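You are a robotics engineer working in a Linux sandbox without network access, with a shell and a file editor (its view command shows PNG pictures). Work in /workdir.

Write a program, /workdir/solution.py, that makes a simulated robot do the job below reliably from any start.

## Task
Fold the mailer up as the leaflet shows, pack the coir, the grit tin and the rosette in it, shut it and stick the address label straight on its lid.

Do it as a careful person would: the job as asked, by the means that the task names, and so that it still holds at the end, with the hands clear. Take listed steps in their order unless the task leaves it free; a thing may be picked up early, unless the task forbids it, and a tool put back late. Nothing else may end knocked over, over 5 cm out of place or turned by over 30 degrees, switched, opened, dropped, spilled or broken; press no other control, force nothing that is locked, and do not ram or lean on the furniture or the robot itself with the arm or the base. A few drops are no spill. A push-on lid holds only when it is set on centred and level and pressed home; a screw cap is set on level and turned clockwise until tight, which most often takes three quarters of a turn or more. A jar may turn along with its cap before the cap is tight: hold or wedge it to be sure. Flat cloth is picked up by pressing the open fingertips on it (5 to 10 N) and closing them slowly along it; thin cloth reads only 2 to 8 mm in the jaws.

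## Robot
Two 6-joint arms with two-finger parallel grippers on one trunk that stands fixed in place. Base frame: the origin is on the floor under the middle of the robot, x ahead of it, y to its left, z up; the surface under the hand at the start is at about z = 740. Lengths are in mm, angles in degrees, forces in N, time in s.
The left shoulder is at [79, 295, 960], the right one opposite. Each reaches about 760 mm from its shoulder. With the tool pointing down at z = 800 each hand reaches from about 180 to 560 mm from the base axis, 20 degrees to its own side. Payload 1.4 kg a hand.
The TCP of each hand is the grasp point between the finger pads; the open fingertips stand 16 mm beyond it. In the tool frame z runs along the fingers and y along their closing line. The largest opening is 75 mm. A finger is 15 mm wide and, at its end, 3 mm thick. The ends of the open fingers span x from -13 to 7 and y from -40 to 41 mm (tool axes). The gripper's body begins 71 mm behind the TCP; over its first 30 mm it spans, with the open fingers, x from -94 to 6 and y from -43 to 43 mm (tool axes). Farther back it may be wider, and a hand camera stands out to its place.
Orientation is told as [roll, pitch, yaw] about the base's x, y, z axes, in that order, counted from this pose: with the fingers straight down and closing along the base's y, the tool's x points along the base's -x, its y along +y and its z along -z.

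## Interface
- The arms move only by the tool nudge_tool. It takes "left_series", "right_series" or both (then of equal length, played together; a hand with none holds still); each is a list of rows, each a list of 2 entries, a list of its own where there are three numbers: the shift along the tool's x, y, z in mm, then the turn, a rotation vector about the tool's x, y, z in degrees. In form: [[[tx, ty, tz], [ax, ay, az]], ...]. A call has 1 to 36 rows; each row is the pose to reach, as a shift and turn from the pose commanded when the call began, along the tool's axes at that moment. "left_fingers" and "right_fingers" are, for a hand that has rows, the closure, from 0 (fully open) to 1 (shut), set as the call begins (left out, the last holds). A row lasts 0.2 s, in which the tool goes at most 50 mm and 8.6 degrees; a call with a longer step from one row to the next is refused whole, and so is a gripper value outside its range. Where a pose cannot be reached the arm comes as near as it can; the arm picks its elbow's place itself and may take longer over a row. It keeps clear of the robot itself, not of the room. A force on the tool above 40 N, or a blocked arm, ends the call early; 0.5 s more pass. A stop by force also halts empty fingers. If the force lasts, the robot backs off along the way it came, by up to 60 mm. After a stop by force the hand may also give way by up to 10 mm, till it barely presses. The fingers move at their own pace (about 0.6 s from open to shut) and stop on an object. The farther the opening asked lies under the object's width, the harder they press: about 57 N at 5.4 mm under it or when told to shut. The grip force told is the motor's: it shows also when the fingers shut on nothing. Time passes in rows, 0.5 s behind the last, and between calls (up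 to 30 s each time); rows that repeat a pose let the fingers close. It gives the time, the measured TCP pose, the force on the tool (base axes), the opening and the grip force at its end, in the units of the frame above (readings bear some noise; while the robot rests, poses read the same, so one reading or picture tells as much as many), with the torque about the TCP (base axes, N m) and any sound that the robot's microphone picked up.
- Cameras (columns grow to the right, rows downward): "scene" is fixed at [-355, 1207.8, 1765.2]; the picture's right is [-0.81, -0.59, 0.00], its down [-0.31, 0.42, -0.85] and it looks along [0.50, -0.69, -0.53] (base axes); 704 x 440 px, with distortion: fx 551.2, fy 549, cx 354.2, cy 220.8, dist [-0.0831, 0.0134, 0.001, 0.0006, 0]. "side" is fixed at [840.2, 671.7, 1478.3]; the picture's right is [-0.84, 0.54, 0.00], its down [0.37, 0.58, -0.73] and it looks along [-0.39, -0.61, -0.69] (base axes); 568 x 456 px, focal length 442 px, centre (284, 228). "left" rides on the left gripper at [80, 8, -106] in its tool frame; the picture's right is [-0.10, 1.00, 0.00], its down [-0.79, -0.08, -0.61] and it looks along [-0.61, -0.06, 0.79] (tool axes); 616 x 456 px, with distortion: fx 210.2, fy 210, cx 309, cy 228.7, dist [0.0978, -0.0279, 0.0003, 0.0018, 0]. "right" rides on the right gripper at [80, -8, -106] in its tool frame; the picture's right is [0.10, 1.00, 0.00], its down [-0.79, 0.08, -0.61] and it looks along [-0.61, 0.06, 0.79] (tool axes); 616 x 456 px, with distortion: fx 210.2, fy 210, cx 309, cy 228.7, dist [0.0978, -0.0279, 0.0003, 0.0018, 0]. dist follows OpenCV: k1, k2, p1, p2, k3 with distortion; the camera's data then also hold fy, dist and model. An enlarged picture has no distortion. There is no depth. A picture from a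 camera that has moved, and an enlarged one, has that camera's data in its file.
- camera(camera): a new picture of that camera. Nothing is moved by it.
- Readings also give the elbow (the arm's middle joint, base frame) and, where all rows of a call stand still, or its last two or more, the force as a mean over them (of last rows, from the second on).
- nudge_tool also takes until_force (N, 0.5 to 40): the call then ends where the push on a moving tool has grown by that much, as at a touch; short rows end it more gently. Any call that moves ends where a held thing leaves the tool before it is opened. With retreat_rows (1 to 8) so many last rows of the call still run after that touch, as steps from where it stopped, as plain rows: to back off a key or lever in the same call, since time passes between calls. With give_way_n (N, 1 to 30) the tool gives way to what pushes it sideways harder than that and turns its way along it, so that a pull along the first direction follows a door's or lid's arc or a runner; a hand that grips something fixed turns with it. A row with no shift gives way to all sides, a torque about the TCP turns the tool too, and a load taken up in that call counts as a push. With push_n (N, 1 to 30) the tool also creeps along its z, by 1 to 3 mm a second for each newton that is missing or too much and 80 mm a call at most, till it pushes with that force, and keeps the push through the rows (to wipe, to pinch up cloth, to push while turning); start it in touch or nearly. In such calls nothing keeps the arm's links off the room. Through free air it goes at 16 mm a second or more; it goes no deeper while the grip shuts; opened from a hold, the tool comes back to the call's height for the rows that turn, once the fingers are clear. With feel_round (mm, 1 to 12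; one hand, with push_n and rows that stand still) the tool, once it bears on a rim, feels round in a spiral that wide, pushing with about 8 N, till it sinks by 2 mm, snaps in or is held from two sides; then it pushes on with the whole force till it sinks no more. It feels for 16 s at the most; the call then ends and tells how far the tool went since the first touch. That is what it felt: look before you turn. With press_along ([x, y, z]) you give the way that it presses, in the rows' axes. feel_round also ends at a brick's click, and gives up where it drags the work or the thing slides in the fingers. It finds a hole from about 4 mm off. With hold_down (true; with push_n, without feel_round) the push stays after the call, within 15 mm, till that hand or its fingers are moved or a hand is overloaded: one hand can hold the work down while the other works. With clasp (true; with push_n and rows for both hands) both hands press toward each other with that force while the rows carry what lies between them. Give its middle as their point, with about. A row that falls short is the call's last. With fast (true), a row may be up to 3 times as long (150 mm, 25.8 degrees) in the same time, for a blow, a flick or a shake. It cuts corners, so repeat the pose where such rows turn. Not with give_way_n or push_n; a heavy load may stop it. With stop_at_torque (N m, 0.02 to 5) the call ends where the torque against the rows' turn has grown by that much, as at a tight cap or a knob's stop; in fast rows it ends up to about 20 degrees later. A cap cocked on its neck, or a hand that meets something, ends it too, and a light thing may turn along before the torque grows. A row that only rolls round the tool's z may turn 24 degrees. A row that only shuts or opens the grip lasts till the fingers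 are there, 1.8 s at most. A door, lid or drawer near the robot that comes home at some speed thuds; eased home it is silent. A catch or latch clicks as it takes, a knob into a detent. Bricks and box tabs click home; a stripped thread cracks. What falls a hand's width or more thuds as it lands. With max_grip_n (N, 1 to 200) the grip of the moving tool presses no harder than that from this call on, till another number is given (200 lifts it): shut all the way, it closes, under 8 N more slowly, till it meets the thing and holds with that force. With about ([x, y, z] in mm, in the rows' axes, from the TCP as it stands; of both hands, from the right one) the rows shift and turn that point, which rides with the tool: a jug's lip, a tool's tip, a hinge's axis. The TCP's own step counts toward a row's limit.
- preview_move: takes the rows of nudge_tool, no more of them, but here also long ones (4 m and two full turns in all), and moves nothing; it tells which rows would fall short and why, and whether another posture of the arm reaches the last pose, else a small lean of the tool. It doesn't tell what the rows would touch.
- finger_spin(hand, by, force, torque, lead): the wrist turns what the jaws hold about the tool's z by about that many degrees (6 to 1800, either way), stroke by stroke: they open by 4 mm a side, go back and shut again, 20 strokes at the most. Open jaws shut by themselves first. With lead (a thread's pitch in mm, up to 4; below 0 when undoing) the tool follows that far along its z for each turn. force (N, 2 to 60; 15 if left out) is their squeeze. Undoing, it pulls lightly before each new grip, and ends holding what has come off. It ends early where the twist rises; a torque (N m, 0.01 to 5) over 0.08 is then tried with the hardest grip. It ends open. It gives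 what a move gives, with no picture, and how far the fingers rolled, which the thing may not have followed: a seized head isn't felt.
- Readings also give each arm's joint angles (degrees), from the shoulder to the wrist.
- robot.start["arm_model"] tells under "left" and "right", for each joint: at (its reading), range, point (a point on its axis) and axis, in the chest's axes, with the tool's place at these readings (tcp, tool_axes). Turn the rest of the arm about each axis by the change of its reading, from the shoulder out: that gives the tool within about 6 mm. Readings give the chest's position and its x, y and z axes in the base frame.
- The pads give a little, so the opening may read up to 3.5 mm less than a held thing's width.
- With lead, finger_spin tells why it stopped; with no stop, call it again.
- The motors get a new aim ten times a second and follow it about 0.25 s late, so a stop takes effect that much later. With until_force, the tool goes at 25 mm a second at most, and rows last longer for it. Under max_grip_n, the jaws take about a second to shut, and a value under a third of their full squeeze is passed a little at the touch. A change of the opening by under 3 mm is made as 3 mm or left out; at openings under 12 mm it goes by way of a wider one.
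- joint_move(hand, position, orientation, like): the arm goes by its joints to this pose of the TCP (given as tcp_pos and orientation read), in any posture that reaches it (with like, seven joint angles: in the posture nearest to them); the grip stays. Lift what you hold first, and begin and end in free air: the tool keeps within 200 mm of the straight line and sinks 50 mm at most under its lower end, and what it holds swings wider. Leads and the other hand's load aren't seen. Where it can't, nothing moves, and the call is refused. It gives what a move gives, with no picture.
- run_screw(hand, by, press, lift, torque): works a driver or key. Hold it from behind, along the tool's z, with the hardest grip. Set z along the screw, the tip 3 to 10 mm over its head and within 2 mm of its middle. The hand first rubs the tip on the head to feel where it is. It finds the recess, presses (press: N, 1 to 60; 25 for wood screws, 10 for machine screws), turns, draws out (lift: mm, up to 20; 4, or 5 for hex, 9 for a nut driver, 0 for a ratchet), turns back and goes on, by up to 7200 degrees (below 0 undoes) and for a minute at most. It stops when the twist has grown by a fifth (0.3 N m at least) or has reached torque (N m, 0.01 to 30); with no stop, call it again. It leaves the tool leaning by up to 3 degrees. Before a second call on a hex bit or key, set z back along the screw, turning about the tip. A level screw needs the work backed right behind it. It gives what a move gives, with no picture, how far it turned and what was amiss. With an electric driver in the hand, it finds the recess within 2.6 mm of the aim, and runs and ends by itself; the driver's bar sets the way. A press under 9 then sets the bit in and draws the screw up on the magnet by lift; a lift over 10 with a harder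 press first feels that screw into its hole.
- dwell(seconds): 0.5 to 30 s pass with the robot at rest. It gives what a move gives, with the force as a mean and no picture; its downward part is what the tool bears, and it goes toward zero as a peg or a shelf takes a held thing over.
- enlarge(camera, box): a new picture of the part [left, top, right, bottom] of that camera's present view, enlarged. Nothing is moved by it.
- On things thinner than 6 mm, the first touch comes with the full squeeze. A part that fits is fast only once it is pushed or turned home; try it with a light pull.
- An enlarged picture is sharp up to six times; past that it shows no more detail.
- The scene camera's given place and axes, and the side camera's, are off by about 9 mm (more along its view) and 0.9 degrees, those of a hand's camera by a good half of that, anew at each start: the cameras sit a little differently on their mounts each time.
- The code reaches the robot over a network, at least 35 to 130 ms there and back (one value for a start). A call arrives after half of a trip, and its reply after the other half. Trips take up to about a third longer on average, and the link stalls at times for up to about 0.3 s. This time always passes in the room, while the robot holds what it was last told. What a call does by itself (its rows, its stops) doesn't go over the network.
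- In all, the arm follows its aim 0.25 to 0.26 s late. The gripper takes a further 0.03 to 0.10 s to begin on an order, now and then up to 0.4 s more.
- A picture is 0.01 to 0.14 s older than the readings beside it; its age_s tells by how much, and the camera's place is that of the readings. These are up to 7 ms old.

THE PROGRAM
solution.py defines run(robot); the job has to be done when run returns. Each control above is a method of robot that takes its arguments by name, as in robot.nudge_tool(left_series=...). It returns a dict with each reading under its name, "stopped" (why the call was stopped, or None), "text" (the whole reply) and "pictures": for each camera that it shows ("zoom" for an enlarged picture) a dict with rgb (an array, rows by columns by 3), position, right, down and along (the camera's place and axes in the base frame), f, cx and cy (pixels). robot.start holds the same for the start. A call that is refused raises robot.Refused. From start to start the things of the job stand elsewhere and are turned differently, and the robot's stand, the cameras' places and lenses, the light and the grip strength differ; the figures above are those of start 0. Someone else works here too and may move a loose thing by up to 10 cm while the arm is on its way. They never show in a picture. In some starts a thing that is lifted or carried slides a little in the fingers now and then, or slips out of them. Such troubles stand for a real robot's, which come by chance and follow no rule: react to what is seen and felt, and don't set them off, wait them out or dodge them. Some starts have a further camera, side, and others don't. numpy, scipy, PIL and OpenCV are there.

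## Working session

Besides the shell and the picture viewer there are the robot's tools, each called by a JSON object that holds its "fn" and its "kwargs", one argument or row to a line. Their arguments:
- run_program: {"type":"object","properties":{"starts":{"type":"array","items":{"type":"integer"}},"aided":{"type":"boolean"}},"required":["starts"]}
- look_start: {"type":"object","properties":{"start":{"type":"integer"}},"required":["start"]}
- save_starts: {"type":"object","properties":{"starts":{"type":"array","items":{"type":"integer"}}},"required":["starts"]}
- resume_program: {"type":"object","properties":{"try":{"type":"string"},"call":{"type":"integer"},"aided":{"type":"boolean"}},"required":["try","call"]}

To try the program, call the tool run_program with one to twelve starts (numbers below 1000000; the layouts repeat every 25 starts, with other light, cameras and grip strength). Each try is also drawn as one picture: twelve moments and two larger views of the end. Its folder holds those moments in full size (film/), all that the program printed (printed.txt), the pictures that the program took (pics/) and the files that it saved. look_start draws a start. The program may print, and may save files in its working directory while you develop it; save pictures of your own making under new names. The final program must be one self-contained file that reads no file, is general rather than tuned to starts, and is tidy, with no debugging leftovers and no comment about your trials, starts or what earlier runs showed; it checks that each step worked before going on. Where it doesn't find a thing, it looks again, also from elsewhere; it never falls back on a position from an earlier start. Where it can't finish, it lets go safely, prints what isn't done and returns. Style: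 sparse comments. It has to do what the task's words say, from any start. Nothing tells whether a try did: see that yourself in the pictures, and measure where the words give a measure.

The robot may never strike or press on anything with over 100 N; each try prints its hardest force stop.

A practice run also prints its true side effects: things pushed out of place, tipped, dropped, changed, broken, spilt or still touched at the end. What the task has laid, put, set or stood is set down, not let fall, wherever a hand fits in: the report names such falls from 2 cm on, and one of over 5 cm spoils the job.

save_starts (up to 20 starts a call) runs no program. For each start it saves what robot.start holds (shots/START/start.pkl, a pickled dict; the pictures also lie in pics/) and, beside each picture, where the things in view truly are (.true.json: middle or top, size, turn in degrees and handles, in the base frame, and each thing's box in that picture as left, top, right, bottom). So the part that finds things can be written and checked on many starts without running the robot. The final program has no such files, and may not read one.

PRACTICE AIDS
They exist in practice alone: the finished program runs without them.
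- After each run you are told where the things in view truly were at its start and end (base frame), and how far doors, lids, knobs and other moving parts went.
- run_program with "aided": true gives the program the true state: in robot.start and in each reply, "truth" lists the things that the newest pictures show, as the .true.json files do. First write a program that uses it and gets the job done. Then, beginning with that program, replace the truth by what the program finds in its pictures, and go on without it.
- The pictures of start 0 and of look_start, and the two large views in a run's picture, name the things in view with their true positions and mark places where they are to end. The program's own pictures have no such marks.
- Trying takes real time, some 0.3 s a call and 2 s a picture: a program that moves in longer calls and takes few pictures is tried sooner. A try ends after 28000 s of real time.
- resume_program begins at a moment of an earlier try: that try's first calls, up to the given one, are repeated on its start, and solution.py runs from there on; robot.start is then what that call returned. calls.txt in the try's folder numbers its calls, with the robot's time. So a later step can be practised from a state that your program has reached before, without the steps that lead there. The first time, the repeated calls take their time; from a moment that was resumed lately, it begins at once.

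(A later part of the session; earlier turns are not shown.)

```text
truly, at the start (base frame, mm): mailer middle [368.0, 19.0, 741.0], turned -91.0 degrees; coir middle [482.0, 425.0, 760.0], turned -83.0 degrees; mailer inside top [372.0, 19.0, 743.0], turned -91.0 degrees; grit tin middle [398.0, 415.0, 760.0], turned -83.0 degrees; rosette middle [315.0, 407.0, 766.0], turned -83.0 degrees; address label middle [375.0, -320.0, 815.0], turned -100.0 degrees; mailer front wall middle [269.0, 20.0, 741.0], turned to 0.0 degrees (shut 90.0, open 0.0); mailer right front ear middle [269.0, -109.0, 741.0], turned to -0.0 degrees (shut 90.0, open 0.0); mailer left front ear middle [272.0, 149.0, 741.0], turned to -0.0 degrees (shut 90.0, open 0.0); mailer right outer wall middle [366.0, -119.0, 741.0], turned to 0.0 degrees (shut 90.0, open 0.0); mailer left outer wall middle [369.0, 157.0, 741.0], turned to 0.0 degrees (shut 90.0, open 0.0); mailer right wall top middle [365.0, -157.0, 741.0], turned to 0.0 degrees (shut 90.0, open 0.0); mailer back wall middle [466.0, 18.0, 741.0], turned to -0.0 degrees (shut 90.0, open 0.0); mailer left wall top middle [370.0, 195.0, 741.0], turned to 0.0 degrees (shut 90.0, open 0.0); mailer right inner wall middle [365.0, -194.0, 741.0], turned to 0.0 degrees (shut 90.0, open 0.0); mailer left inner wall middle [370.0, 232.0, 741.0], turned to 0.0 degrees (shut 90.0, open 0.0)
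truly, at the end (base frame, mm): mailer middle [406.0, 41.0, 741.0], turned -79.0 degrees; coir middle [413.0, -14.0, 754.0], turned -80.0 degrees; mailer inside top [410.0, 41.0, 743.0], turned -79.0 degrees; grit tin middle [402.0, 47.0, 754.0], turned -134.0 degrees; rosette middle [388.0, 98.0, 760.0], turned -104.0 degrees; address label middle [406.0, 45.0, 810.0], turned -79.0 degrees; mailer right wall top middle [425.0, -58.0, 811.0], turned to 88.2 degrees (shut 90.0, open 0.0); mailer left wall top middle [387.0, 139.0, 811.0], turned to 82.2 degrees (shut 90.0, open 0.0); mailer right front ear middle [390.0, -64.0, 775.0], turned to 89.6 degrees (shut 90.0, open 0.0); mailer left front ear middle [352.0, 132.0, 775.0], turned to 89.6 degrees (shut 90.0, open 0.0); mailer right outer wall middle [425.0, -61.0, 776.0], turned to 89.6 degrees (shut 90.0, open 0.0); mailer right lid wing middle [424.0, -50.0, 782.0], turned to 89.2 degrees (shut 90.0, open 0.0); mailer left outer wall middle [386.0, 142.0, 776.0], turned to 89.7 degrees (shut 90.0, open 0.0); mailer right inner wall middle [424.0, -54.0, 777.0], turned to 91.2 degrees (shut 90.0, open 0.0); mailer left lid wing middle [389.0, 131.0, 782.0], turned to 89.2 degrees (shut 90.0, open 0.0); mailer left inner wall middle [388.0, 135.0, 777.0], turned to 97.2 degrees (shut 90.0, open 0.0)
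truly, parts that move: mailer front wall turns from 90 (shut) to 0 (open) degrees: 0 at the start, 0 to 91.1 on the way, 89.3 at the end; mailer right front ear turns from 90 (shut) to 0 (open) degrees: -0 at the start, -0 to 163.9 on the way, 89.6 at the end; mailer left front ear turns from 90 (shut) to 0 (open) degrees: -0 at the start, -0 to 172 on the way, 89.6 at the end; mailer right outer wall turns from 90 (shut) to 0 (open) degrees: 0 at the start, 0 to 90.4 on the way, 89.6 at the end; mailer left outer wall turns from 90 (shut) to 0 (open) degrees: 0 at the start, -0.3 to 90.4 on the way, 89.7 at the end; mailer right wall top turns from 90 (shut) to 0 (open) degrees: 0 at the start, -0.1 to 91.1 on the way, 88.2 at the end; mailer back wall turns from 90 (shut) to 0 (open) degrees: -0 at the start, -0.1 to 162.5 on the way, 91 at the end; mailer left wall top turns from 90 (shut) to 0 (open) degrees: 0 at the start, 0 to 99 on the way, 82.2 at the end

start 85: the program ran to its end; ended at 448 s after 245 calls; force stops 0; side effects: parcel left dust is still touched; picture: runs/181_start85/film.png
truly, at the start (base frame, mm): mailer middle [325.0, -55.0, 741.0], turned -112.0 degrees; coir middle [519.0, 324.0, 760.0], turned -105.0 degrees; mailer inside top [328.0, -56.0, 743.0], turned -112.0 degrees; grit tin middle [437.0, 347.0, 760.0], turned -105.0 degrees; rosette middle [357.0, 370.0, 766.0], turned -105.0 degrees; address label middle [379.0, -363.0, 815.0], turned -82.0 degrees; mailer front wall middle [233.0, -19.0, 741.0], turned to 0.0 degrees (shut 90.0, open 0.0); mailer right front ear middle [187.0, -139.0, 741.0], turned to -0.0 degrees (shut 90.0, open 0.0); mailer right outer wall middle [274.0, -183.0, 741.0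], turned to 0.0 degrees (shut 90.0, open 0.0); mailer back wall middle [416.0, -91.0, 741.0], turned to -0.0 degrees (shut 90.0, open 0.0); mailer right wall top middle [260.0, -218.0, 741.0], turned to 0.0 degrees (shut 90.0, open 0.0); mailer left front ear middle [282.0, 101.0, 741.0], turned to -0.0 degrees (shut 90.0, open 0.0); mailer left outer wall middle [376.0, 73.0, 741.0], turned to 0.0 degrees (shut 90.0, open 0.0); mailer right back ear middle [367.0, -210.0, 741.0], turned to 0.0 degrees (shut 90.0, open 0.0); mailer right inner wall middle [246.0, -253.0, 741.0], turned to 0.0 degrees (shut 90.0, open 0.0); mailer left wall top middle [390.0, 109.0, 741.0], turned to 0.0 degrees (shut 90.0, open 0.0)
truly, at the end (base frame, mm): mailer middle [386.0, -4.0, 741.0], turned -61.0 degrees; coir middle [519.0, 324.0, 760.0], turned -105.0 degrees; mailer inside top [389.0, -2.0, 743.0], turned -61.0 degrees; grit tin middle [437.0, 347.0, 760.0], turned -105.0 degrees; rosette middle [357.0, 370.0, 766.0], turned -105.0 degrees; address label middle [379.0, -363.0, 815.0], turned -82.0 degrees; mailer left lid wing middle [383.0, 129.0, 873.0], turned to -2.9 degrees (shut 90.0, open 0.0); mailer left back ear middle [382.0, 141.0, 775.0], turned to -1.2 degrees (shut 90.0, open 0.0); mailer right lid wing middle [496.0, -77.0, 873.0], turned to 0.5 degrees (shut 90.0, open 0.0); mailer lid middle [439.0, 26.0, 872.0], turned to 10.2 degrees (shut 90.0, open 0.0); mailer left wall top middle [301.0, 150.0, 742.0], turned to 0.4 degrees (shut 90.0, open 0.0); mailer left outer wall middle [319.0, 117.0, 741.0], turned to 0.0 degrees (shut 90.0, open 0.0); mailer right inner wall middle [490.0, -190.0, 742.0], turned to 0.1 degrees (shut 90.0, open 0.0);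 mailer left inner wall middle [282.0, 182.0, 742.0], turned to -0.1 degrees (shut 90.0, open 0.0); mailer tuck flap middle [430.0, 20.0, 965.0], turned to 0.4 degrees (shut 90.0, open 0.0); mailer right wall top middle [471.0, -158.0, 742.0], turned to 0.2 degrees (shut 90.0, open 0.0)
truly, parts that move: mailer front wall turns from 90 (shut) to 0 (open) degrees: 0 at the start, 0 to 2.5 on the way, 0 at the end; mailer right front ear turns from 90 (shut) to 0 (open) degrees: -0 at the start, -0 to 0.8 on the way, 0.7 at the end; mailer right outer wall turns from 90 (shut) to 0 (open) degrees: 0 at the start, 0 to 0.2 on the way, 0 at the end; mailer back wall turns from 90 (shut) to 0 (open) degrees: -0 at the start, -0.1 to 101.2 on the way, 100.1 at the end; mailer right wall top turns from 90 (shut) to 0 (open) degrees: 0 at the start, 0 to 0.3 on the way, 0.2 at the end; mailer left front ear turns from 90 (shut) to 0 (open) degrees: -0 at the start, -0 to 1.3 on the way, 1.1 at the end; mailer left outer wall turns from 90 (shut) to 0 (open) degrees: 0 at the start, -0.1 to 1.6 on the way, 0 at the end; mailer right back ear turns from 90 (shut) to 0 (open) degrees: 0 at the start, -1.4 to 1.2 on the way, -1.4 at the end

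start 75: the program ran to its end; ended at 984 s after 590 calls; force stops 0; side effects: none; picture: runs/181_start75/film.png
truly, at the start (base frame, mm): mailer middle [409.0, 52.0, 741.0], turned -87.0 degrees; coir middle [541.0, 293.0, 760.0], turned 160.0 degrees; mailer inside top [413.0, 53.0, 743.0], turned -87.0 degrees; grit tin middle [570.0, 373.0, 760.0], turned 160.0 degrees; rosette middle [600.0, 451.0, 766.0], turned 160.0 degrees; address label middle [496.0, -267.0, 815.0], turned -108.0 degrees; mailer right front ear middle [320.0, -82.0, 741.0], turned to -0.0 degrees (shut 90.0, open 0.0); mailer front wall middle [311.0, 47.0, 741.0], turned to 0.0 degrees (shut 90.0, open 0.0); mailer right outer wall middle [417.0, -85.0, 741.0], turned to 0.0 degrees (shut 90.0, open 0.0); mailer right wall top middle [419.0, -123.0, 741.0], turned to 0.0 degrees (shut 90.0, open 0.0); mailer right inner wall middle [421.0, -160.0, 741.0], turned to 0.0 degrees (shut 90.0, open 0.0); mailer left front ear middle [305.0, 175.0, 741.0], turned to -0.0 degrees (shut 90.0, open 0.0); mailer right back ear middle [514.0, -71.0, 741.0], turned to 0.0 degrees (shut 90.0, open 0.0); mailer back wall middle [508.0, 58.0, 741.0], turned to -0.0 degrees (shut 90.0, open 0.0); mailer left outer wall middle [402.0, 190.0, 741.0], turned to 0.0 degrees (shut 90.0, open 0.0); mailer left wall top middle [400.0, 228.0, 741.0], turned to 0.0 degrees (shut 90.0, open 0.0)
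truly, at the end (base frame, mm): mailer middle [418.0, -7.0, 741.0], turned -66.0 degrees; coir middle [434.0, -55.0, 754.0], turned 115.0 degrees; mailer inside top [422.0, -5.0, 743.0], turned -66.0 degrees; address label middle [413.0, -5.0, 810.0], turned -66.0 degrees; mailer left wall top middle [377.0, 85.0, 811.0], turned to 85.3 degrees (shut 90.0, open 0.0); mailer right wall top middle [459.0, -98.0, 811.0], turned to 84.0 degrees (shut 90.0, open 0.0); mailer left outer wall middle [376.0, 88.0, 776.0], turned to 89.6 degrees (shut 90.0, open 0.0); mailer left lid wing middle [381.0, 78.0, 782.0], turned to 89.2 degrees (shut 90.0, open 0.0); mailer left front ear middle [345.0, 70.0, 775.0], turned to 89.6 degrees (shut 90.0, open 0.0); mailer right front ear middle [427.0, -113.0, 775.0], turned to 89.6 degrees (shut 90.0, open 0.0); mailer left inner wall middle [379.0, 81.0, 777.0], turned to 94.0 degrees (shut 90.0, open 0.0); mailer left back ear middle [409.0, 99.0, 774.0], turned to 89.6 degrees (shut 90.0, open 0.0); mailer right outer wall middle [460.0, -101.0, 776.0], turned to 89.6 degrees (shut 90.0, open 0.0); mailer right lid wing middle [456.0, -91.0, 782.0], turned to 89.2 degrees (shut 90.0, open 0.0); mailer right inner wall middle [457.0, -95.0, 777.0], turned to 95.4 degrees (shut 90.0, open 0.0); label feeder middle [532.0, -278.0, 777.0], turned -108.0 degrees
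truly, parts that move: mailer right front ear turns from 90 (shut) to 0 (open) degrees: -0 at the start, -1.4 to 163.9 on the way, 89.6 at the end; mailer front wall turns from 90 (shut) to 0 (open) degrees: 0 at the start, 0 to 91.1 on the way, 89.3 at the end; mailer right outer wall turns from 90 (shut) to 0 (open) degrees: 0 at the start, 0 to 90.4 on the way, 89.6 at the end; mailer right wall top turns from 90 (shut) to 0 (open) degrees: 0 at the start, 0 to 88.1 on the way, 84 at the end; mailer right inner wall turns from 90 (shut) to 0 (open) degrees: 0 at the start, 0 to 111.2 on the way, 95.4 at the end; mailer left front ear turns from 90 (shut) to 0 (open) degrees: -0 at the start, -0 to 172 on the way, 89.6 at the end; mailer right back ear turns from 90 (shut) to 0 (open) degrees: 0 at the start, -78.8 to 172 on the way, 89.6 at the end; mailer back wall turns from 90 (shut) to 0 (open) degrees: -0 at the start, -0.1 to 163.1 on the way, 91.1 at the end

start 79: the program ran to its end; ended at 1186 s after 763 calls; force stops 2, the hardest at 43 N; side effects: none; picture: runs/181_start79/film.png
truly, at the start (base frame, mm): mailer middle [327.0, 143.0, 741.0], turned -83.0 degrees; coir middle [260.0, 475.0, 760.0], turned 78.0 degrees; mailer inside top [331.0, 144.0, 743.0], turned -83.0 degrees; grit tin middle [343.0, 457.0, 760.0], turned 78.0 degrees; rosette middle [424.0, 438.0, 766.0], turned 78.0 degrees; address label middle [394.0, -254.0, 815.0], turned -61.0 degrees; mailer right front ear middle [247.0, 3.0, 741.0], turned to -0.0 degrees (shut 90.0, open 0.0); mailer right outer wall middle [345.0, 6.0, 741.0], turned to 0.0 degrees (shut 90.0, open 0.0); mailer right wall top middle [350.0, -31.0, 741.0], turned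 to 0.0 degrees (shut 90.0, open 0.0); mailer front wall middle [230.0, 130.0, 741.0], turned to 0.0 degrees (shut 90.0, open 0.0); mailer right inner wall middle [355.0, -68.0, 741.0], turned to 0.0 degrees (shut 90.0, open 0.0); mailer right back ear middle [440.0, 28.0, 741.0], turned to 0.0 degrees (shut 90.0, open 0.0); mailer left outer wall middle [309.0, 280.0, 741.0], turned to 0.0 degrees (shut 90.0, open 0.0); mailer left wall top middle [304.0, 317.0, 741.0], turned to 0.0 degrees (shut 90.0, open 0.0); mailer left front ear middle [214.0, 258.0, 741.0], turned to -0.0 degrees (shut 90.0, open 0.0); mailer left inner wall middle [299.0, 354.0, 741.0], turned to 0.0 degrees (shut 90.0, open 0.0)
truly, at the end (base frame, mm): mailer middle [404.0, 1.0, 741.0], turned -91.0 degrees; coir middle [399.0, -44.0, 754.0], turned -91.0 degrees; mailer inside top [408.0, 1.0, 743.0], turned -91.0 degrees; grit tin middle [403.0, 17.0, 754.0], turned 33.0 degrees; rosette middle [438.0, 430.0, 765.0], turned 45.0 degrees; address label middle [394.0, -256.0, 815.0], turned -62.0 degrees; mailer right lid wing middle [479.0, -119.0, 872.0], turned to 0.7 degrees (shut 90.0, open 0.0); label feeder middle [427.0, -238.0, 777.0], turned -62.0 degrees; mailer right wall top middle [402.0, -99.0, 811.0], turned to 86.5 degrees (shut 90.0, open 0.0); mailer right front ear middle [366.0, -98.0, 775.0], turned to 89.6 degrees (shut 90.0, open 0.0); mailer right outer wall middle [401.0, -102.0, 776.0], turned to 89.6 degrees (shut 90.0, open 0.0); mailer right inner wall middle [402.0, -95.0, 777.0], turned to 92.9 degrees (shut 90.0, open 0.0); goods board middle [343.0, 457.0, 744.0], turned 78.0 degrees; mailer tuck flap middle [505.0, -1.0, 962.0], turned to 0.3 degrees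 (shut 90.0, open 0.0); mailer lid middle [482.0, -1.0, 871.0], turned to -14.4 degrees (shut 90.0, open 0.0); mailer front wall middle [339.0, 3.0, 776.0], turned to 89.2 degrees (shut 90.0, open 0.0)
truly, parts that move: mailer right front ear turns from 90 (shut) to 0 (open) degrees: -0 at the start, -0 to 170.6 on the way, 89.6 at the end; mailer right outer wall turns from 90 (shut) to 0 (open) degrees: 0 at the start, -2.1 to 90.4 on the way, 89.6 at the end; mailer right wall top turns from 90 (shut) to 0 (open) degrees: 0 at the start, -0.2 to 98.3 on the way, 86.5 at the end; mailer front wall turns from 90 (shut) to 0 (open) degrees: 0 at the start, 0 to 89.2 on the way, 89.2 at the end; mailer right inner wall turns from 90 (shut) to 0 (open) degrees: 0 at the start, 0 to 105 on the way, 92.9 at the end; mailer right back ear turns from 90 (shut) to 0 (open) degrees: 0 at the start, -78.7 to 172 on the way, 89.6 at the end; mailer left outer wall turns from 90 (shut) to 0 (open) degrees: 0 at the start, -0.2 to 90.4 on the way, 89.6 at the end; mailer left wall top turns from 90 (shut) to 0 (open) degrees: 0 at the start, -2.4 to 99 on the way, 82.3 at the end

start 80: the program ran to its end; ended at 992 s after 594 calls; force stops 0; side effects: none; picture: runs/181_start80/film.png
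truly, at the start (base frame, mm): mailer middle [341.0, -81.0, 741.0], turned -101.0 degrees; coir middle [320.0, 235.0, 760.0], turned -179.0 degrees; mailer inside top [345.0, -82.0, 743.0], turned -101.0 degrees; grit tin middle [318.0, 320.0, 760.0], turned -179.0 degrees; rosette middle [318.0, 403.0, 766.0], turned -179.0 degrees; address label middle [375.0, -444.0, 815.0], turned -119.0 degrees; mailer left inner wall middle [381.0, 128.0, 741.0], turned to 0.0 degrees (shut 90.0, open 0.0); mailer front wall middle [245.0, -63.0, 741.0], turned to 0.0 degrees (shut 90.0, open 0.0); mailer right outer wall middle [316.0, -217.0, 741.0], turned to 0.0 degrees (shut 90.0, open 0.0); goods board middle [318.0, 320.0, 744.0], turned -179.0 degrees; mailer left wall top middle [374.0, 91.0, 741.0], turned to 0.0 degrees (shut 90.0, open 0.0); mailer right front ear middle [222.0, -190.0, 741.0], turned to -0.0 degrees (shut 90.0, open 0.0); mailer back wall middle [438.0, -100.0, 741.0], turned to -0.0 degrees (shut 90.0, open 0.0); mailer right wall top middle [309.0, -254.0, 741.0], turned to 0.0 degrees (shut 90.0, open 0.0); mailer right back ear middle [413.0, -226.0, 741.0], turned to 0.0 degrees (shut 90.0, open 0.0); mailer left outer wall middle [367.0, 54.0, 741.0], turned to 0.0 degrees (shut 90.0, open 0.0)
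truly, at the end (base frame, mm): mailer middle [416.0, 32.0, 741.0], turned -81.0 degrees; coir middle [423.0, -21.0, 754.0], turned 99.0 degrees; mailer inside top [420.0, 33.0, 743.0], turned -81.0 degrees; rosette middle [407.0, 96.0, 760.0], turned 145.0 degrees; address label middle [415.0, 34.0, 810.0], turned -82.0 degrees; mailer left wall top middle [400.0, 131.0, 811.0], turned to 89.5 degrees (shut 90.0, open 0.0); mailer right wall top middle [432.0, -66.0, 811.0], turned to 81.8 degrees (shut 90.0, open 0.0); mailer left front ear middle [365.0, 125.0, 775.0], turned to 89.6 degrees (shut 90.0, open 0.0); mailer right front ear middle [397.0, -72.0, 775.0], turned to 89.6 degrees (shut 90.0, open 0.0); mailer left outer wall middle [399.0, 135.0, 776.0], turned to 89.6 degrees (shut 90.0, open 0.0); mailer right outer wall middle [433.0, -70.0, 776.0], turned to 89.7 degrees (shut 90.0, open 0.0); mailer left lid wing middle [402.0, 123.0, 782.0], turned to 89.8 degrees (shut 90.0, open 0.0); mailer left inner wall middle [400.0, 128.0, 777.0], turned to 89.9 degrees (shut 90.0, open 0.0); mailer right lid wing middle [432.0, -59.0, 782.0], turned to 89.2 degrees (shut 90.0, open 0.0); mailer right inner wall middle [432.0, -63.0, 777.0], turned to 97.6 degrees (shut 90.0, open 0.0); mailer left back ear middle [434.0, 137.0, 774.0], turned to 89.6 degrees (shut 90.0, open 0.0)
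truly, parts that move: mailer left inner wall turns from 90 (shut) to 0 (open) degrees: 0 at the start, -2 to 104.3 on the way, 89.9 at the end; mailer front wall turns from 90 (shut) to 0 (open) degrees: 0 at the start, 0 to 100.6 on the way, 89.3 at the end; mailer right outer wall turns from 90 (shut) to 0 (open) degrees: 0 at the start, -0.2 to 90.4 on the way, 89.7 at the end; mailer left wall top turns from 90 (shut) to 0 (open) degrees: 0 at the start, -2.1 to 99.5 on the way, 89.5 at the end; mailer right front ear turns from 90 (shut) to 0 (open) degrees: -0 at the start, -0 to 172 on the way, 89.6 at the end; mailer back wall turns from 90 (shut) to 0 (open) degrees: -0 at the start, -0.1 to 162.7 on the way, 91 at the end; mailer right wall top turns from 90 (shut) to 0 (open) degrees: 0 at the start, -0.1 to 99.4 on the way, 81.8 at the end; mailer right back ear turns from 90 (shut) to 0 (open) degrees: 0 at the start, -78.8 to 171.7 on the way, 89.6 at the end

start 81: the program ran to its end; ended at 988 s after 485 calls; force stops 0; side effects: parcel lid is still touched; parcel flap is still touched; picture: runs/181_start81/film.png
truly, at the start (base frame, mm): mailer middle [356.0, -95.0, 741.0], turned -105.0 degrees; coir middle [531.0, 401.0, 760.0], turned -29.0 degrees; mailer inside top [360.0, -96.0, 743.0], turned -105.0 degrees; grit tin middle [490.0, 326.0, 760.0], turned -29.0 degrees; rosette middle [449.0, 254.0, 766.0], turned -29.0 degrees; address label middle [437.0, -374.0, 815.0], turned -112.0 degrees; mailer front wall middle [261.0, -70.0, 741.0], turned to 0.0 degrees (shut 90.0, open 0.0); mailer left front ear middle [295.0, 54.0, 741.0], turned to -0.0 degrees (shut 90.0, open 0.0); mailer right front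 ear middle [230.0, -195.0, 741.0], turned to -0.0 degrees (shut 90.0, open 0.0); mailer left outer wall middle [391.0, 39.0, 741.0], turned to 0.0 degrees (shut 90.0, open 0.0); mailer right outer wall middle [322.0, -229.0, 741.0], turned to 0.0 degrees (shut 90.0, open 0.0); mailer left wall top middle [400.0, 75.0, 741.0], turned to 0.0 degrees (shut 90.0, open 0.0); mailer back wall middle [452.0, -120.0, 741.0], turned to -0.0 degrees (shut 90.0, open 0.0); mailer right wall top middle [312.0, -265.0, 741.0], turned to 0.0 degrees (shut 90.0, open 0.0); mailer left inner wall middle [410.0, 111.0, 741.0], turned to 0.0 degrees (shut 90.0, open 0.0); mailer left back ear middle [483.0, 5.0, 741.0], turned to 0.0 degrees (shut 90.0, open 0.0)
truly, at the end (base frame, mm): mailer middle [328.0, -22.0, 821.0], turned 1.0 degrees; coir middle [357.0, 21.0, 824.0], turned 1.0 degrees; mailer inside top [328.0, -18.0, 821.0], turned 1.0 degrees; grit tin middle [283.0, 17.0, 821.0], turned 7.0 degrees; rosette middle [248.0, -1.0, 830.0], turned 39.0 degrees; address label middle [437.0, -374.0, 815.0], turned -112.0 degrees; mailer tuck flap middle [317.0, 78.0, 986.0], turned to 109.7 degrees (shut 90.0, open 0.0); mailer lid middle [320.0, 84.0, 927.0], turned to -7.7 degrees (shut 90.0, open 0.0); mailer left lid wing middle [228.0, 59.0, 933.0], turned to 89.1 degrees (shut 90.0, open 0.0); mailer right lid wing middle [414.0, 62.0, 943.0], turned to 84.8 degrees (shut 90.0, open 0.0); mailer back wall middle [326.0, 49.0, 837.0], turned to 89.5 degrees (shut 90.0, open 0.0); mailer left wall top middle [224.0, -5.0, 882.0], turned to 85.7 degrees (shut 90.0, open 0.0); mailer right wall top middle [424.0, -2.0, 894.0], turned to 80.7 degrees (shut 90.0, open 0.0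); mailer front wall middle [326.0, -74.0, 871.0], turned to 90.1 degrees (shut 90.0, open 0.0); mailer left back ear middle [226.0, 20.0, 838.0], turned to 89.6 degrees (shut 90.0, open 0.0); mailer left inner wall middle [229.0, -14.0, 850.0], turned to 93.7 degrees (shut 90.0, open 0.0)
truly, parts that move: mailer front wall turns from 90 (shut) to 0 (open) degrees: 0 at the start, 0 to 91.1 on the way, 90.1 at the end; mailer left front ear turns from 90 (shut) to 0 (open) degrees: -0 at the start, -0.2 to 172 on the way, 89.6 at the end; mailer right front ear turns from 90 (shut) to 0 (open) degrees: -0 at the start, -0 to 172 on the way, 89.6 at the end; mailer left outer wall turns from 90 (shut) to 0 (open) degrees: 0 at the start, -0.2 to 90.4 on the way, 89.6 at the end; mailer right outer wall turns from 90 (shut) to 0 (open) degrees: 0 at the start, -0.2 to 90.4 on the way, 89.7 at the end; mailer left wall top turns from 90 (shut) to 0 (open) degrees: 0 at the start, -0.1 to 89.8 on the way, 85.7 at the end; mailer back wall turns from 90 (shut) to 0 (open) degrees: -0 at the start, -0.1 to 162.7 on the way, 89.5 at the end; mailer right wall top turns from 90 (shut) to 0 (open) degrees: 0 at the start, -7.7 to 98.6 on the way, 80.7 at the end

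start 84: the program ran to its end; ended at 333 s after 150 calls; force stops 0; side effects: parcel is still touched; parcel left dust is still touched; parcel left side is still touched; parcel left roll is still touched; picture: runs/181_start84/film.png
truly, at the start (base frame, mm): mailer middle [307.0, 79.0, 741.0], turned -104.0 degrees; coir middle [228.0, 423.0, 760.0], turned 115.0 degrees; mailer inside top [311.0, 78.0, 743.0], turned -104.0 degrees; grit tin middle [305.0, 459.0, 760.0], turned 115.0 degrees; rosette middle [381.0, 493.0, 766.0], turned 115.0 degrees; address label middle [387.0, -243.0, 815.0], turned -76.0 degrees; mailer right outer wall middle [273.0, -55.0, 741.0], turned to 0.0 degrees (shut 90.0, open 0.0); mailer right front ear middle [181.0, -22.0, 741.0], turned to -0.0 degrees (shut 90.0, open 0.0); mailer right wall top middle [264.0, -92.0, 741.0], turned to 0.0 degrees (shut 90.0, open 0.0); mailer front wall middle [212.0, 103.0, 741.0], turned to 0.0 degrees (shut 90.0, open 0.0); mailer right back ear middle [370.0, -70.0, 741.0], turned to 0.0 degrees (shut 90.0, open 0.0); mailer right inner wall middle [255.0, -128.0, 741.0], turned to 0.0 degrees (shut 90.0, open 0.0); mailer back wall middle [403.0, 55.0, 741.0], turned to -0.0 degrees (shut 90.0, open 0.0); mailer left inner wall middle [360.0, 286.0, 741.0], turned to 0.0 degrees (shut 90.0, open 0.0); mailer left wall top middle [350.0, 249.0, 741.0], turned to 0.0 degrees (shut 90.0, open 0.0); mailer left front ear middle [245.0, 228.0, 741.0], turned to -0.0 degrees (shut 90.0, open 0.0)
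truly, at the end (base frame, mm): mailer middle [242.0, 122.0, 798.0], turned -57.0 degrees; coir middle [228.0, 423.0, 760.0], turned 115.0 degrees; mailer inside top [244.0, 123.0, 801.0], turned -57.0 degrees; grit tin middle [305.0, 459.0, 760.0], turned 115.0 degrees; rosette middle [381.0, 493.0, 766.0], turned 115.0 degrees; address label middle [387.0, -244.0, 815.0], turned -76.0 degrees; mailer left lid wing middle [294.0, 271.0, 949.0], turned to 53.4 degrees (shut 90.0, open 0.0); mailer left back ear middle [236.0, 267.0, 862.0], turned to 0.1 degrees (shut 90.0, open 0.0); mailer lid middle [364.0, 190.0, 924.0], turned to -18.1 degrees (shut 90.0, open 0.0); mailer tuck flap middle [424.0, 224.0, 987.0], turned to 0.2 degrees (shut 90.0, open 0.0); mailer right inner wall middle [358.0, -56.0, 784.0], turned to 1.2 degrees (shut 90.0, open 0.0); mailer back wall middle [308.0, 160.0, 853.0], turned to 37.7 degrees (shut 90.0, open 0.0); mailer right wall top middle [338.0, -25.0, 785.0], turned to 1.2 degrees (shut 90.0, open 0.0); label feeder middle [423.0, -235.0, 777.0], turned -76.0 degrees; mailer left outer wall middle [170.0, 238.0, 799.0], turned to -18.1 degrees (shut 90.0, open 0.0); mailer right outer wall middle [317.0, 7.0, 788.0], turned to 0.3 degrees (shut 90.0, open 0.0)
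truly, parts that move: mailer right outer wall turns from 90 (shut) to 0 (open) degrees: 0 at the start, -3.1 to 0.9 on the way, 0.3 at the end; mailer right front ear turns from 90 (shut) to 0 (open) degrees: -0 at the start, -0 to 0.5 on the way, 0.5 at the end; mailer right wall top turns from 90 (shut) to 0 (open) degrees: 0 at the start, -0.8 to 1.5 on the way, 1.2 at the end; mailer front wall turns from 90 (shut) to 0 (open) degrees: 0 at the start, 0 to 0.1 on the way, 0.1 at the end; mailer right back ear turns from 90 (shut) to 0 (open) degrees: 0 at the start, 0 to 0 on the way, 0 at the end; mailer right inner wall turns from 90 (shut) to 0 (open) degrees: 0 at the start, -0.2 to 3.3 on the way, 1.2 at the end; mailer back wall turns from 90 (shut) to 0 (open) degrees: -0 at the start, -0.1 to 94 on the way, 37.7 at the end; mailer left inner wall turns from 90 (shut) to 0 (open) degrees: 0 at the start, -1.4 to 0 on the way, -1.4 at the end

start 95: the program ran to its end; ended at 969 s after 586 calls; force stops 1, the hardest at 42 N; side effects: none; picture: runs/181_start95/film.png
truly, at the start (base frame, mm): mailer middle [431.0, -41.0, 741.0], turned -102.0 degrees; coir middle [516.0, 445.0, 760.0], turned -12.0 degrees; mailer inside top [435.0, -42.0, 743.0], turned -102.0 degrees; grit tin middle [498.0, 362.0, 760.0], turned -12.0 degrees; rosette middle [479.0, 280.0, 766.0], turned -12.0 degrees; address label middle [507.0, -331.0, 815.0], turned -118.0 degrees; mailer right inner wall middle [388.0, -250.0, 741.0], turned to 0.0 degrees (shut 90.0, open 0.0); label feeder middle [539.0, -348.0, 777.0], turned -118.0 degrees; mailer right wall top middle [395.0, -214.0, 741.0], turned to 0.0 degrees (shut 90.0, open 0.0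); goods board middle [498.0, 362.0, 744.0], turned -12.0 degrees; mailer right outer wall middle [403.0, -176.0, 741.0], turned to 0.0 degrees (shut 90.0, open 0.0); mailer right front ear middle [310.0, -148.0, 741.0], turned to -0.0 degrees (shut 90.0, open 0.0); mailer right back ear middle [500.0, -187.0, 741.0], turned to 0.0 degrees (shut 90.0, open 0.0)
truly, at the end (base frame, mm): mailer middle [414.0, 4.0, 741.0], turned -63.0 degrees; coir middle [432.0, -41.0, 754.0], turned -63.0 degrees; mailer inside top [418.0, 6.0, 743.0], turned -63.0 degrees; grit tin middle [408.0, 12.0, 754.0], turned -46.0 degrees; rosette middle [379.0, 58.0, 760.0], turned -41.0 degrees; address label middle [412.0, 7.0, 810.0], turned -62.0 degrees; mailer left wall top middle [369.0, 93.0, 811.0], turned to 81.8 degrees (shut 90.0, open 0.0); mailer right wall top middle [460.0, -85.0, 811.0], turned to 83.7 degrees (shut 90.0, open 0.0); mailer left outer wall middle [367.0, 96.0, 776.0], turned to 89.7 degrees (shut 90.0, open 0.0); mailer right front ear middle [428.0, -102.0, 775.0], turned to 89.6 degrees (shut 90.0, open 0.0); mailer left lid wing middle [373.0, 86.0, 782.0], turned to 89.2 degrees (shut 90.0, open 0.0); mailer left inner wall middle [371.0, 90.0, 777.0], turned to 97.5 degrees (shut 90.0, open 0.0); mailer left front ear middle [337.0, 77.0, 775.0], turned to 89.6 degrees (shut 90.0, open 0.0); mailer left back ear middle [400.0, 109.0, 774.0], turned to 89.6 degrees (shut 90.0, open 0.0); mailer right outer wall middle [461.0, -88.0, 776.0], turned to 89.6 degrees (shut 90.0, open 0.0); mailer right lid wing middle [457.0, -78.0, 782.0], turned to 89.2 degrees (shut 90.0, open 0.0)
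truly, parts that move: mailer right inner wall turns from 90 (shut) to 0 (open) degrees: 0 at the start, 0 to 110.4 on the way, 95.7 at the end; mailer right wall top turns from 90 (shut) to 0 (open) degrees: 0 at the start, 0 to 87.5 on the way, 83.7 at the end; mailer right outer wall turns from 90 (shut) to 0 (open) degrees: 0 at the start, -0.2 to 90.4 on the way, 89.6 at the end; mailer right front ear turns from 90 (shut) to 0 (open) degrees: -0 at the start, -0 to 165.3 on the way, 89.6 at the end; mailer right back ear turns from 90 (shut) to 0 (open) degrees: 0 at the start, -77.9 to 172 on the way, 89.6 at the end; mailer left front ear turns from 90 (shut) to 0 (open) degrees: -0 at the start, -0 to 172 on the way, 89.6 at the end; mailer left inner wall turns from 90 (shut) to 0 (open) degrees: 0 at the start, -0.5 to 114.1 on the way, 97.5 at the end; mailer left wall top turns from 90 (shut) to 0 (open) degrees: 0 at the start, -0.6 to 98.9 on the way, 81.8 at the end

start 99: the program ran to its end; ended at 856 s after 392 calls; force stops 1, the hardest at 44 N; side effects: none; picture: runs/181_start99/film.png
truly, at the start (base frame, mm): mailer middle [422.0, -97.0, 741.0], turned -59.0 degrees; coir middle [708.0, 210.0, 760.0], turned -103.0 degrees; mailer inside top [425.0, -95.0, 743.0], turned -59.0 degrees; grit tin middle [625.0, 229.0, 760.0], turned -103.0 degrees; rosette middle [544.0, 249.0, 766.0], turned -103.0 degrees; address label middle [450.0, -422.0, 815.0], turned -84.0 degrees; label feeder middle [487.0, -419.0, 777.0], turned -84.0 degrees; mailer right front ear middle [405.0, -258.0, 741.0], turned to -0.0 degrees (shut 90.0, open 0.0); mailer front wall middle [338.0, -148.0, 741.0], turned to 0.0 degrees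 (shut 90.0, open 0.0); mailer right inner wall middle [532.0, -280.0, 741.0], turned to 0.0 degrees (shut 90.0, open 0.0); mailer right wall top middle [513.0, -248.0, 741.0], turned to 0.0 degrees (shut 90.0, open 0.0); mailer right outer wall middle [493.0, -215.0, 741.0], turned to 0.0 degrees (shut 90.0, open 0.0)
truly, at the end (base frame, mm): mailer middle [460.0, -4.0, 805.0], turned -86.0 degrees; coir middle [708.0, 210.0, 760.0], turned -103.0 degrees; mailer inside top [462.0, -4.0, 801.0], turned -86.0 degrees; grit tin middle [478.0, 3.0, 770.0], turned -107.0 degrees; rosette middle [545.0, 250.0, 766.0], turned -104.0 degrees; address label middle [450.0, -422.0, 815.0], turned -84.0 degrees; mailer left front ear middle [481.0, 98.0, 844.0], turned to 89.6 degrees (shut 90.0, open 0.0); mailer right front ear middle [496.0, -102.0, 844.0], turned to 89.6 degrees (shut 90.0, open 0.0); mailer left outer wall middle [486.0, 102.0, 809.0], turned to 89.7 degrees (shut 90.0, open 0.0); mailer left inner wall middle [488.0, 95.0, 810.0], turned to 98.2 degrees (shut 90.0, open 0.0); mailer right outer wall middle [502.0, -104.0, 809.0], turned to 89.6 degrees (shut 90.0, open 0.0); mailer right inner wall middle [503.0, -97.0, 810.0], turned to 95.4 degrees (shut 90.0, open 0.0); mailer left wall top middle [521.0, 101.0, 814.0], turned to 81.2 degrees (shut 90.0, open 0.0); mailer front wall middle [485.0, -2.0, 873.0], turned to 89.4 degrees (shut 90.0, open 0.0); mailer left back ear middle [490.0, 99.0, 774.0], turned to 89.6 degrees (shut 90.0, open 0.0); mailer right wall top middle [536.0, -98.0, 814.0], turned to 84.0 degrees (shut 90.0, open 0.0)
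truly, parts that move: mailer right front ear turns from 90 (shut) to 0 (open) degrees: -0 at the start, -0 to 172 on the way, 89.6 at the end; mailer front wall turns from 90 (shut) to 0 (open) degrees: 0 at the start, 0 to 92.1 on the way, 89.4 at the end; mailer right inner wall turns from 90 (shut) to 0 (open) degrees: 0 at the start, -0.1 to 109.6 on the way, 95.4 at the end; mailer right wall top turns from 90 (shut) to 0 (open) degrees: 0 at the start, 0 to 99.4 on the way, 84 at the end; mailer right outer wall turns from 90 (shut) to 0 (open) degrees: 0 at the start, 0 to 90.4 on the way, 89.6 at the end; mailer left inner wall turns from 90 (shut) to 0 (open) degrees: 0 at the start, -0.2 to 110.6 on the way, 98.2 at the end; mailer left wall top turns from 90 (shut) to 0 (open) degrees: 0 at the start, 0 to 84.5 on the way, 81.2 at the end; mailer left front ear turns from 90 (shut) to 0 (open) degrees: -0 at the start, -0 to 172 on the way, 89.6 at the end
```

```bash
cd /workdir; ./bs 181 | cut -c1-200; W=170 ./sg 181_start85 take_wing | grep -v " sett " | head -120
```

```text
## 181_start28 == end /731 t=1184 stops:1 short:1
## 181_start36 == end /654 t=1141 stops:0 short:3
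FAILED crease_back the mailer is not to be seen as it should be
  ALL back 99 | lid 10 | left back ear -3 | left wing -5 | right back ear -3 | M [397.1  36.5] 1
## 181_start40 == end /610 t=1035 stops:0 short:0
## 181_start42 == end /579 t=973 stops:0 short:0
## 181_start75 == end /590 t=983 stops:0 short:0
## 181_start79 == pack /529 t=874 stops:2 short:3
FAILED pack not packed: rosette
  ALL front 89 | back 90 | lid -14 | left front ear 90 | left back ear 90 | left wing 4 | left outer 90 | left top 82 | left inner 97 | right front ear 90 | right back ear 90 | right outer 90 | right 
--
FAILED pack not packed: rosette
  ALL front 89 | back 90 | lid -14 | left front ear 90 | left back ear 90 | left wing 4 | left outer 90 | left top 82 | left inner 97 | right front ear 90 | right back ear 90 | right outer 90 | right 
## 181_start80 == end /594 t=991 stops:0 short:4
## 181_start81 == shut_box /432 t=761 stops:0 short:4
FAILED shut_box sabotage
  ALL front 91 | back 91 | lid 72 | tuck 146 | left front ear 90 | left back ear 90 | left wing 89 | left outer 90 | left top 86 | left inner 93 | right front ear 90 | right back ear 90 | right wing 8
--
FAILED stock the mailer is not to be seen as it should be
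## 181_start84 == crease_back /130 t=196 stops:0 short:2
FAILED crease_back the mailer is not to be seen as it should be
  ALL back 82 | lid 29 | left wing -5 | M [379.5  77.9] 2
--
FAILED stock the mailer is not to be seen as it should be
## 181_start85 == crease_back /239 t=419 stops:0 short:0
FAILED crease_back the mailer is not to be seen as it should be
  ALL back 88 | lid 13 | left wing -6 | M [401.2 -28.7] 1
--
FAILED crease_back the mailer is not to be seen as it should be
  ALL back 100 | lid 12 | left wing -13 | M [411.9  -1.1] 11
## 181_start95 == end /586 t=968 stops:1 short:0
## 181_start99 == pack /312 t=553 stops:1 short:1
FAILED pack the mailer is not to be seen as it should be
  ALL front 89 | back 90 | lid -11 | left front ear 90 | left back ear 90 | left outer 90 | left top 81 | left inner 98 | right front ear 90 | right back ear 90 | right wing 3 | right outer 90 | right
--
FAILED stock the mailer is not to be seen as it should be
== take_wing /31 t=44
32 drag:32 trav L 13 136 95 F -8 2 0 w0 R 9 134 90 F -2 2 1 w0
33 drag:32 LOOK L q0.39 err 1 0 r0.1 t0 
34 drag:34 go L 13 134 20 F 0 1 3 w0 R 10 132 17 F -1 0 3 w0
35 drag:35 feel L 14 134 3 F -3 1 3 w0
36 drag:35 feel L 14 134 1 F -5 2 9 w0
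37 drag:35 feel R 9 132 5 F 0 0 3 w0
38 drag:35 feel R 8 133 3 F 0 1 11 w0
39 drag:40 shif L 5 142 1 F 3 -3 13 w0 R 8 112 4 F -3 7 9 w0 x=304 y=-6 yaw=-9
40 drag:40 shif L 1 148 0 F 6 -7 14 w0 R 9 110 4 F -5 6 8 w0 x=299 y=12 yaw=-3
41 drag:42 shif L -15 167 62 F 0 0 -3 w0 R 27 103 66 F 0 0 -3 w0 x=296 y=18
42 drag:43 trav L -41 229 173 F 0 0 -3 w0 R -22 204 175 F 4 -1 1 w0
43 drag:43 LOOK L q0.36 err 1 3 r-0.4 t0 
44 drag:32 trav L 6 138 95 F -4 3 1 w0 R 5 133 95 F -5 2 1 w0
45 drag:32 trav L 10 138 91 F -6 1 1 w0 R 7 134 90 F -4 2 1 w0
46 drag:32 LOOK L q0.39 err 3 2 r-0.1 t0 
47 drag:34 go L 11 140 16 F 0 -1 3 w0 R 9 134 15 F -1 0 3 w0
48 drag:35 feel L 12 140 4 F -1 0 3 w0
49 drag:35 feel L 12 140 1 F -2 0 10 w0
50 drag:35 feel R 8 135 4 F -1 0 4 w0
51 drag:35 feel R 8 135 4 F -2 2 11 w0
52 drag:40 shif L 10 141 1 F 4 -4 13 w0 R 7 133 4 F -3 6 10 w0
53 drag:40 shif L 9 142 2 F 5 -5 11 w0 R 8 131 4 F -3 7 9 w0
54 drag:40 shif L 10 143 2 F 4 -6 10 w0 R 8 131 4 F -4 7 9 w0 x=294 y=22 yaw=-1
55 drag:42 shif L 2 152 67 F 1 -1 -3 w0 R 23 116 67 F 0 1 -3 w0 y=25
56 drag:43 trav L -35 224 173 F 3 -1 -1 w0 R -26 213 175 F 4 0 1 w0
57 drag:43 LOOK L q0.35 err 2 2 r0.0 t0 
58 approach:74 trav L 205 127 84 F -8 3 0 w75
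59 pry:51 LOOK L q0.40 err 2 -2 r0.1 t0 
60 pry:51 go L 203 126 27 F 0 0 4 w75
62 pry:51 go L 206 125 15 F -1 0 2 w75
63 pry:51 feel L 206 126 2 F -4 2 6 w74.9
64 pry:51 feel L 206 126 3 F -7 2 12 w74.9
65 pry:53 shif L 206 117 2 F -6 5 5 w75 y=22
66 pry:54 shif L 206 117 2 F -4 3 7 w75
67 pry:55 shif L 205 117 -2 F -6 3 19 w75
68 pry:58 turn L 205 117 -1 F 2 3 23 w75
69 pry:58 turn L 205 116 -1 F -3 7 23 w74.5
70 pry:60 jaws L 206 120 0 F -2 7 22 w58 Lwin=2
71 pry:63 jaws L 207 125 0 F -1 8 23 w74.3
72 pry:63 shif L 210 129 25 F 6 -3 -3 w75
73 drag:32 trav L 8 142 91 F 5 -2 -2 w0 R 9 132 93 F -5 4 -1 w0
74 drag:32 LOOK L q0.40 err 0 0 r-0.7 t0 
75 drag:34 go L 9 140 20 F 0 0 3 w0 R 0 137 20 F 0 1 2 w0
76 drag:35 feel L 9 140 8 F 0 1 3 w0
77 drag:35 feel L 9 140 2 F -2 2 5 w0
78 drag:35 feel L 9 140 1 F -3 2 11 w0
79 drag:35 feel R -1 137 6 F 0 1 3 w0
80 drag:35 feel R -1 137 3 F 0 1 11 w0
81 drag:40 shif L 9 142 1 F 4 -3 11 w0 R -1 136 4 F -3 5 7 w0
82 drag:40 shif L 8 143 1 F 4 -4 11 w0 R 0 134 4 F -6 6 8 w0
83 drag:40 shif L 6 144 2 F 4 -3 12 w0 R 3 132 5 F -5 6 8 w0
84 drag:42 shif L 1 153 66 F 0 0 -3 w0 R 24 115 63 F 0 0 -2 w0
85 drag:43 trav L -35 225 173 F 3 0 -1 w0 R -27 211 176 F 4 -1 1 w0
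86 drag:43 LOOK L q0.35 err 0 2 r-0.7 t0 
87 drag:32 trav L 6 140 93 F -4 2 1 w0 R 4 134 97 F -5 3 0 w0
88 drag:32 trav L 11 138 91 F -5 2 0 w0 R 5 134 92 F -6 3 -1 w0
89 drag:32 LOOK L q0.37 err 2 2 r-0.6 t0 
90 drag:34 go L 11 139 16 F 0 0 2 w0 R 6 133 16 F -1 0 3 w0
91 drag:35 feel L 12 139 4 F -1 0 3 w0
92 drag:35 feel L 12 139 1 F -2 0 9 w0
93 drag:35 feel L 12 139 1 F -1 0 12 w0
94 drag:35 feel R 5 133 4 F 0 0 4 w0
95 drag:35 feel R 4 134 4 F 0 1 11 w0
96 drag:40 shif L 11 140 1 F 3 -3 12 w0 R 4 132 4 F -4 3 8 w0
97 drag:40 shif L 10 140 2 F 4 -3 12 w0 R 4 132 4 F -3 4 9 w0
98 drag:42 shif L 6 143 66 F 0 0 -4 w0 R 18 123 66 F 0 0 -2 w0 y=24
99 drag:43 trav L -35 223 175 F 4 0 1 w0 R -24 211 174 F 4 -1 1 w0
100 drag:43 LOOK L q0.36 err 0 2 r-0.6 t0 
101 approach:74 trav L 207 125 85 F -9 3 0 w74.5
102 pry:51 LOOK L q0.40 err 1 -1 r-0.7 t0 
103 pry:51 go L 203 125 29 F 0 1 3 w74.5
106 pry:51 go L 207 122 14 F 1 0 3 w74.5
107 pry:51 feel L 208 124 2 F -3 1 6 w74.3
108 pry:51 feel L 208 123 3 F -4 1 12 w74.3
109 pry:53 shif L 207 114 2 F -8 6 6 w74.7 y=21
110 pry:54 shif L 207 114 2 F -8 4 6 w74.7
111 pry:55 shif L 206 115 -1 F -6 4 19 w74.7
112 pry:58 turn L 207 114 -1 F -5 5 23 w74.5
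113 pry:58 turn L 206 113 -1 F -6 8 23 w73.9
114 pry:59 turn L 206 113 -1 F -5 10 24 w73.7
115 pry:60 jaws L 207 118 1 F -2 7 22 w58.1
116 pry:63 jaws L 206 127 1 F -2 8 22 w74.3 y=18 yaw=-3
117 pry:63 shif L 209 131 26 F 8 -3 -3 w75
118 drag:32 trav L 6 144 91 F 0 0 -2 w0 R 11 132 95 F -5 3 0 w0
119 drag:32 LOOK L q0.41 err 0 0 r-0.2 t0 
120 drag:34 go L 8 140 19 F -1 1 4 w0 R 3 138 19 F 0 1 3 w0
121 drag:35 feel L 9 140 7 F 0 1 3 w0
122 drag:35 feel L 9 140 1 F -1 2 6 w0
123 drag:35 feel L 9 140 1 F -3 2 11 w0
124 drag:35 feel R 2 139 6 F 0 0 3 w0
125 drag:35 feel R 2 139 3 F 0 0 10 w0
126 drag:40 shif L 8 143 1 F 4 -3 13 w0 R 2 137 4 F -5 7 6 w0
127 drag:40 shif L 6 144 1 F 3 -5 11 w0 R 4 135 4 F -6 7 8 w0
128 drag:40 shif L 6 144 2 F 4 -5 10 w0 R 5 134 4 F -7 7 10 w0 y=22
129 drag:42 shif L -1 156 65 F 1 0 -3 w0 R 27 115 65 F 0 0 -3 w0 y=24 yaw=-1
130 drag:43 trav L -34 222 175 F 3 0 0 w0 R -26 211 174 F 4 -2 0 w0
131 drag:43 LOOK L q0.35 err 0 2 r-0.5 t0 
132 approach:74 trav L 204 123 86 F -9 4 0 w74.5
133 pry:51 LOOK L q0.41 err 2 -1 r-0.4 t0 
134 pry:51 go L 202 123 30 F 0 2 3 w74.5
136 pry:51 go L 207 124 14 F 0 0 4 w74.5
137 pry:51 feel L 208 124 2 F -4 1 6 w74.5
138 pry:51 feel L 208 124 3 F -7 2 11 w74.5
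139 pry:53 shif L 207 115 2 F -8 6 7 w74.7 y=22
140 pry:54 shif L 207 116 2 F 2 0 6 w74.7
141 pry:55 shif L 207 117 -1 F -4 2 19 w74.7
142 pry:58 turn L 206 116 -1 F 1 3 24 w74.7
143 pry:58 turn L 206 115 -1 F -5 9 23 w73.9
144 pry:59 turn L 206 115 0 F -6 9 26 w73.9
145 pry:60 jaws L 208 109 1 F -2 3 20 w20.5 Lwin=0
146 pry:63 jaws L 207 130 2 F -3 7 22 w73.7 y=19 yaw=-3
147 pry:63 shif L 209 134 26 F 7 -3 -2 w74.7
148 drag:32 trav L 9 144 93 F 5 -1 -1 w0 R 12 130 92 F -5 3 1 w0
149 drag:32 LOOK L q0.40 err 0 1 r-0.6 t0 
150 drag:34 go L 10 138 20 F 1 1 4 w0 R 2 137 19 F -1 1 4 w0
151 drag:35 feel L 11 138 7 F 0 1 3 w0
152 drag:35 feel L 11 138 1 F -1 1 6 w0
153 drag:35 feel L 11 138 1 F -3 2 11 w0
154 drag:35 feel R 1 137 5 F 0 0 3 w0
```

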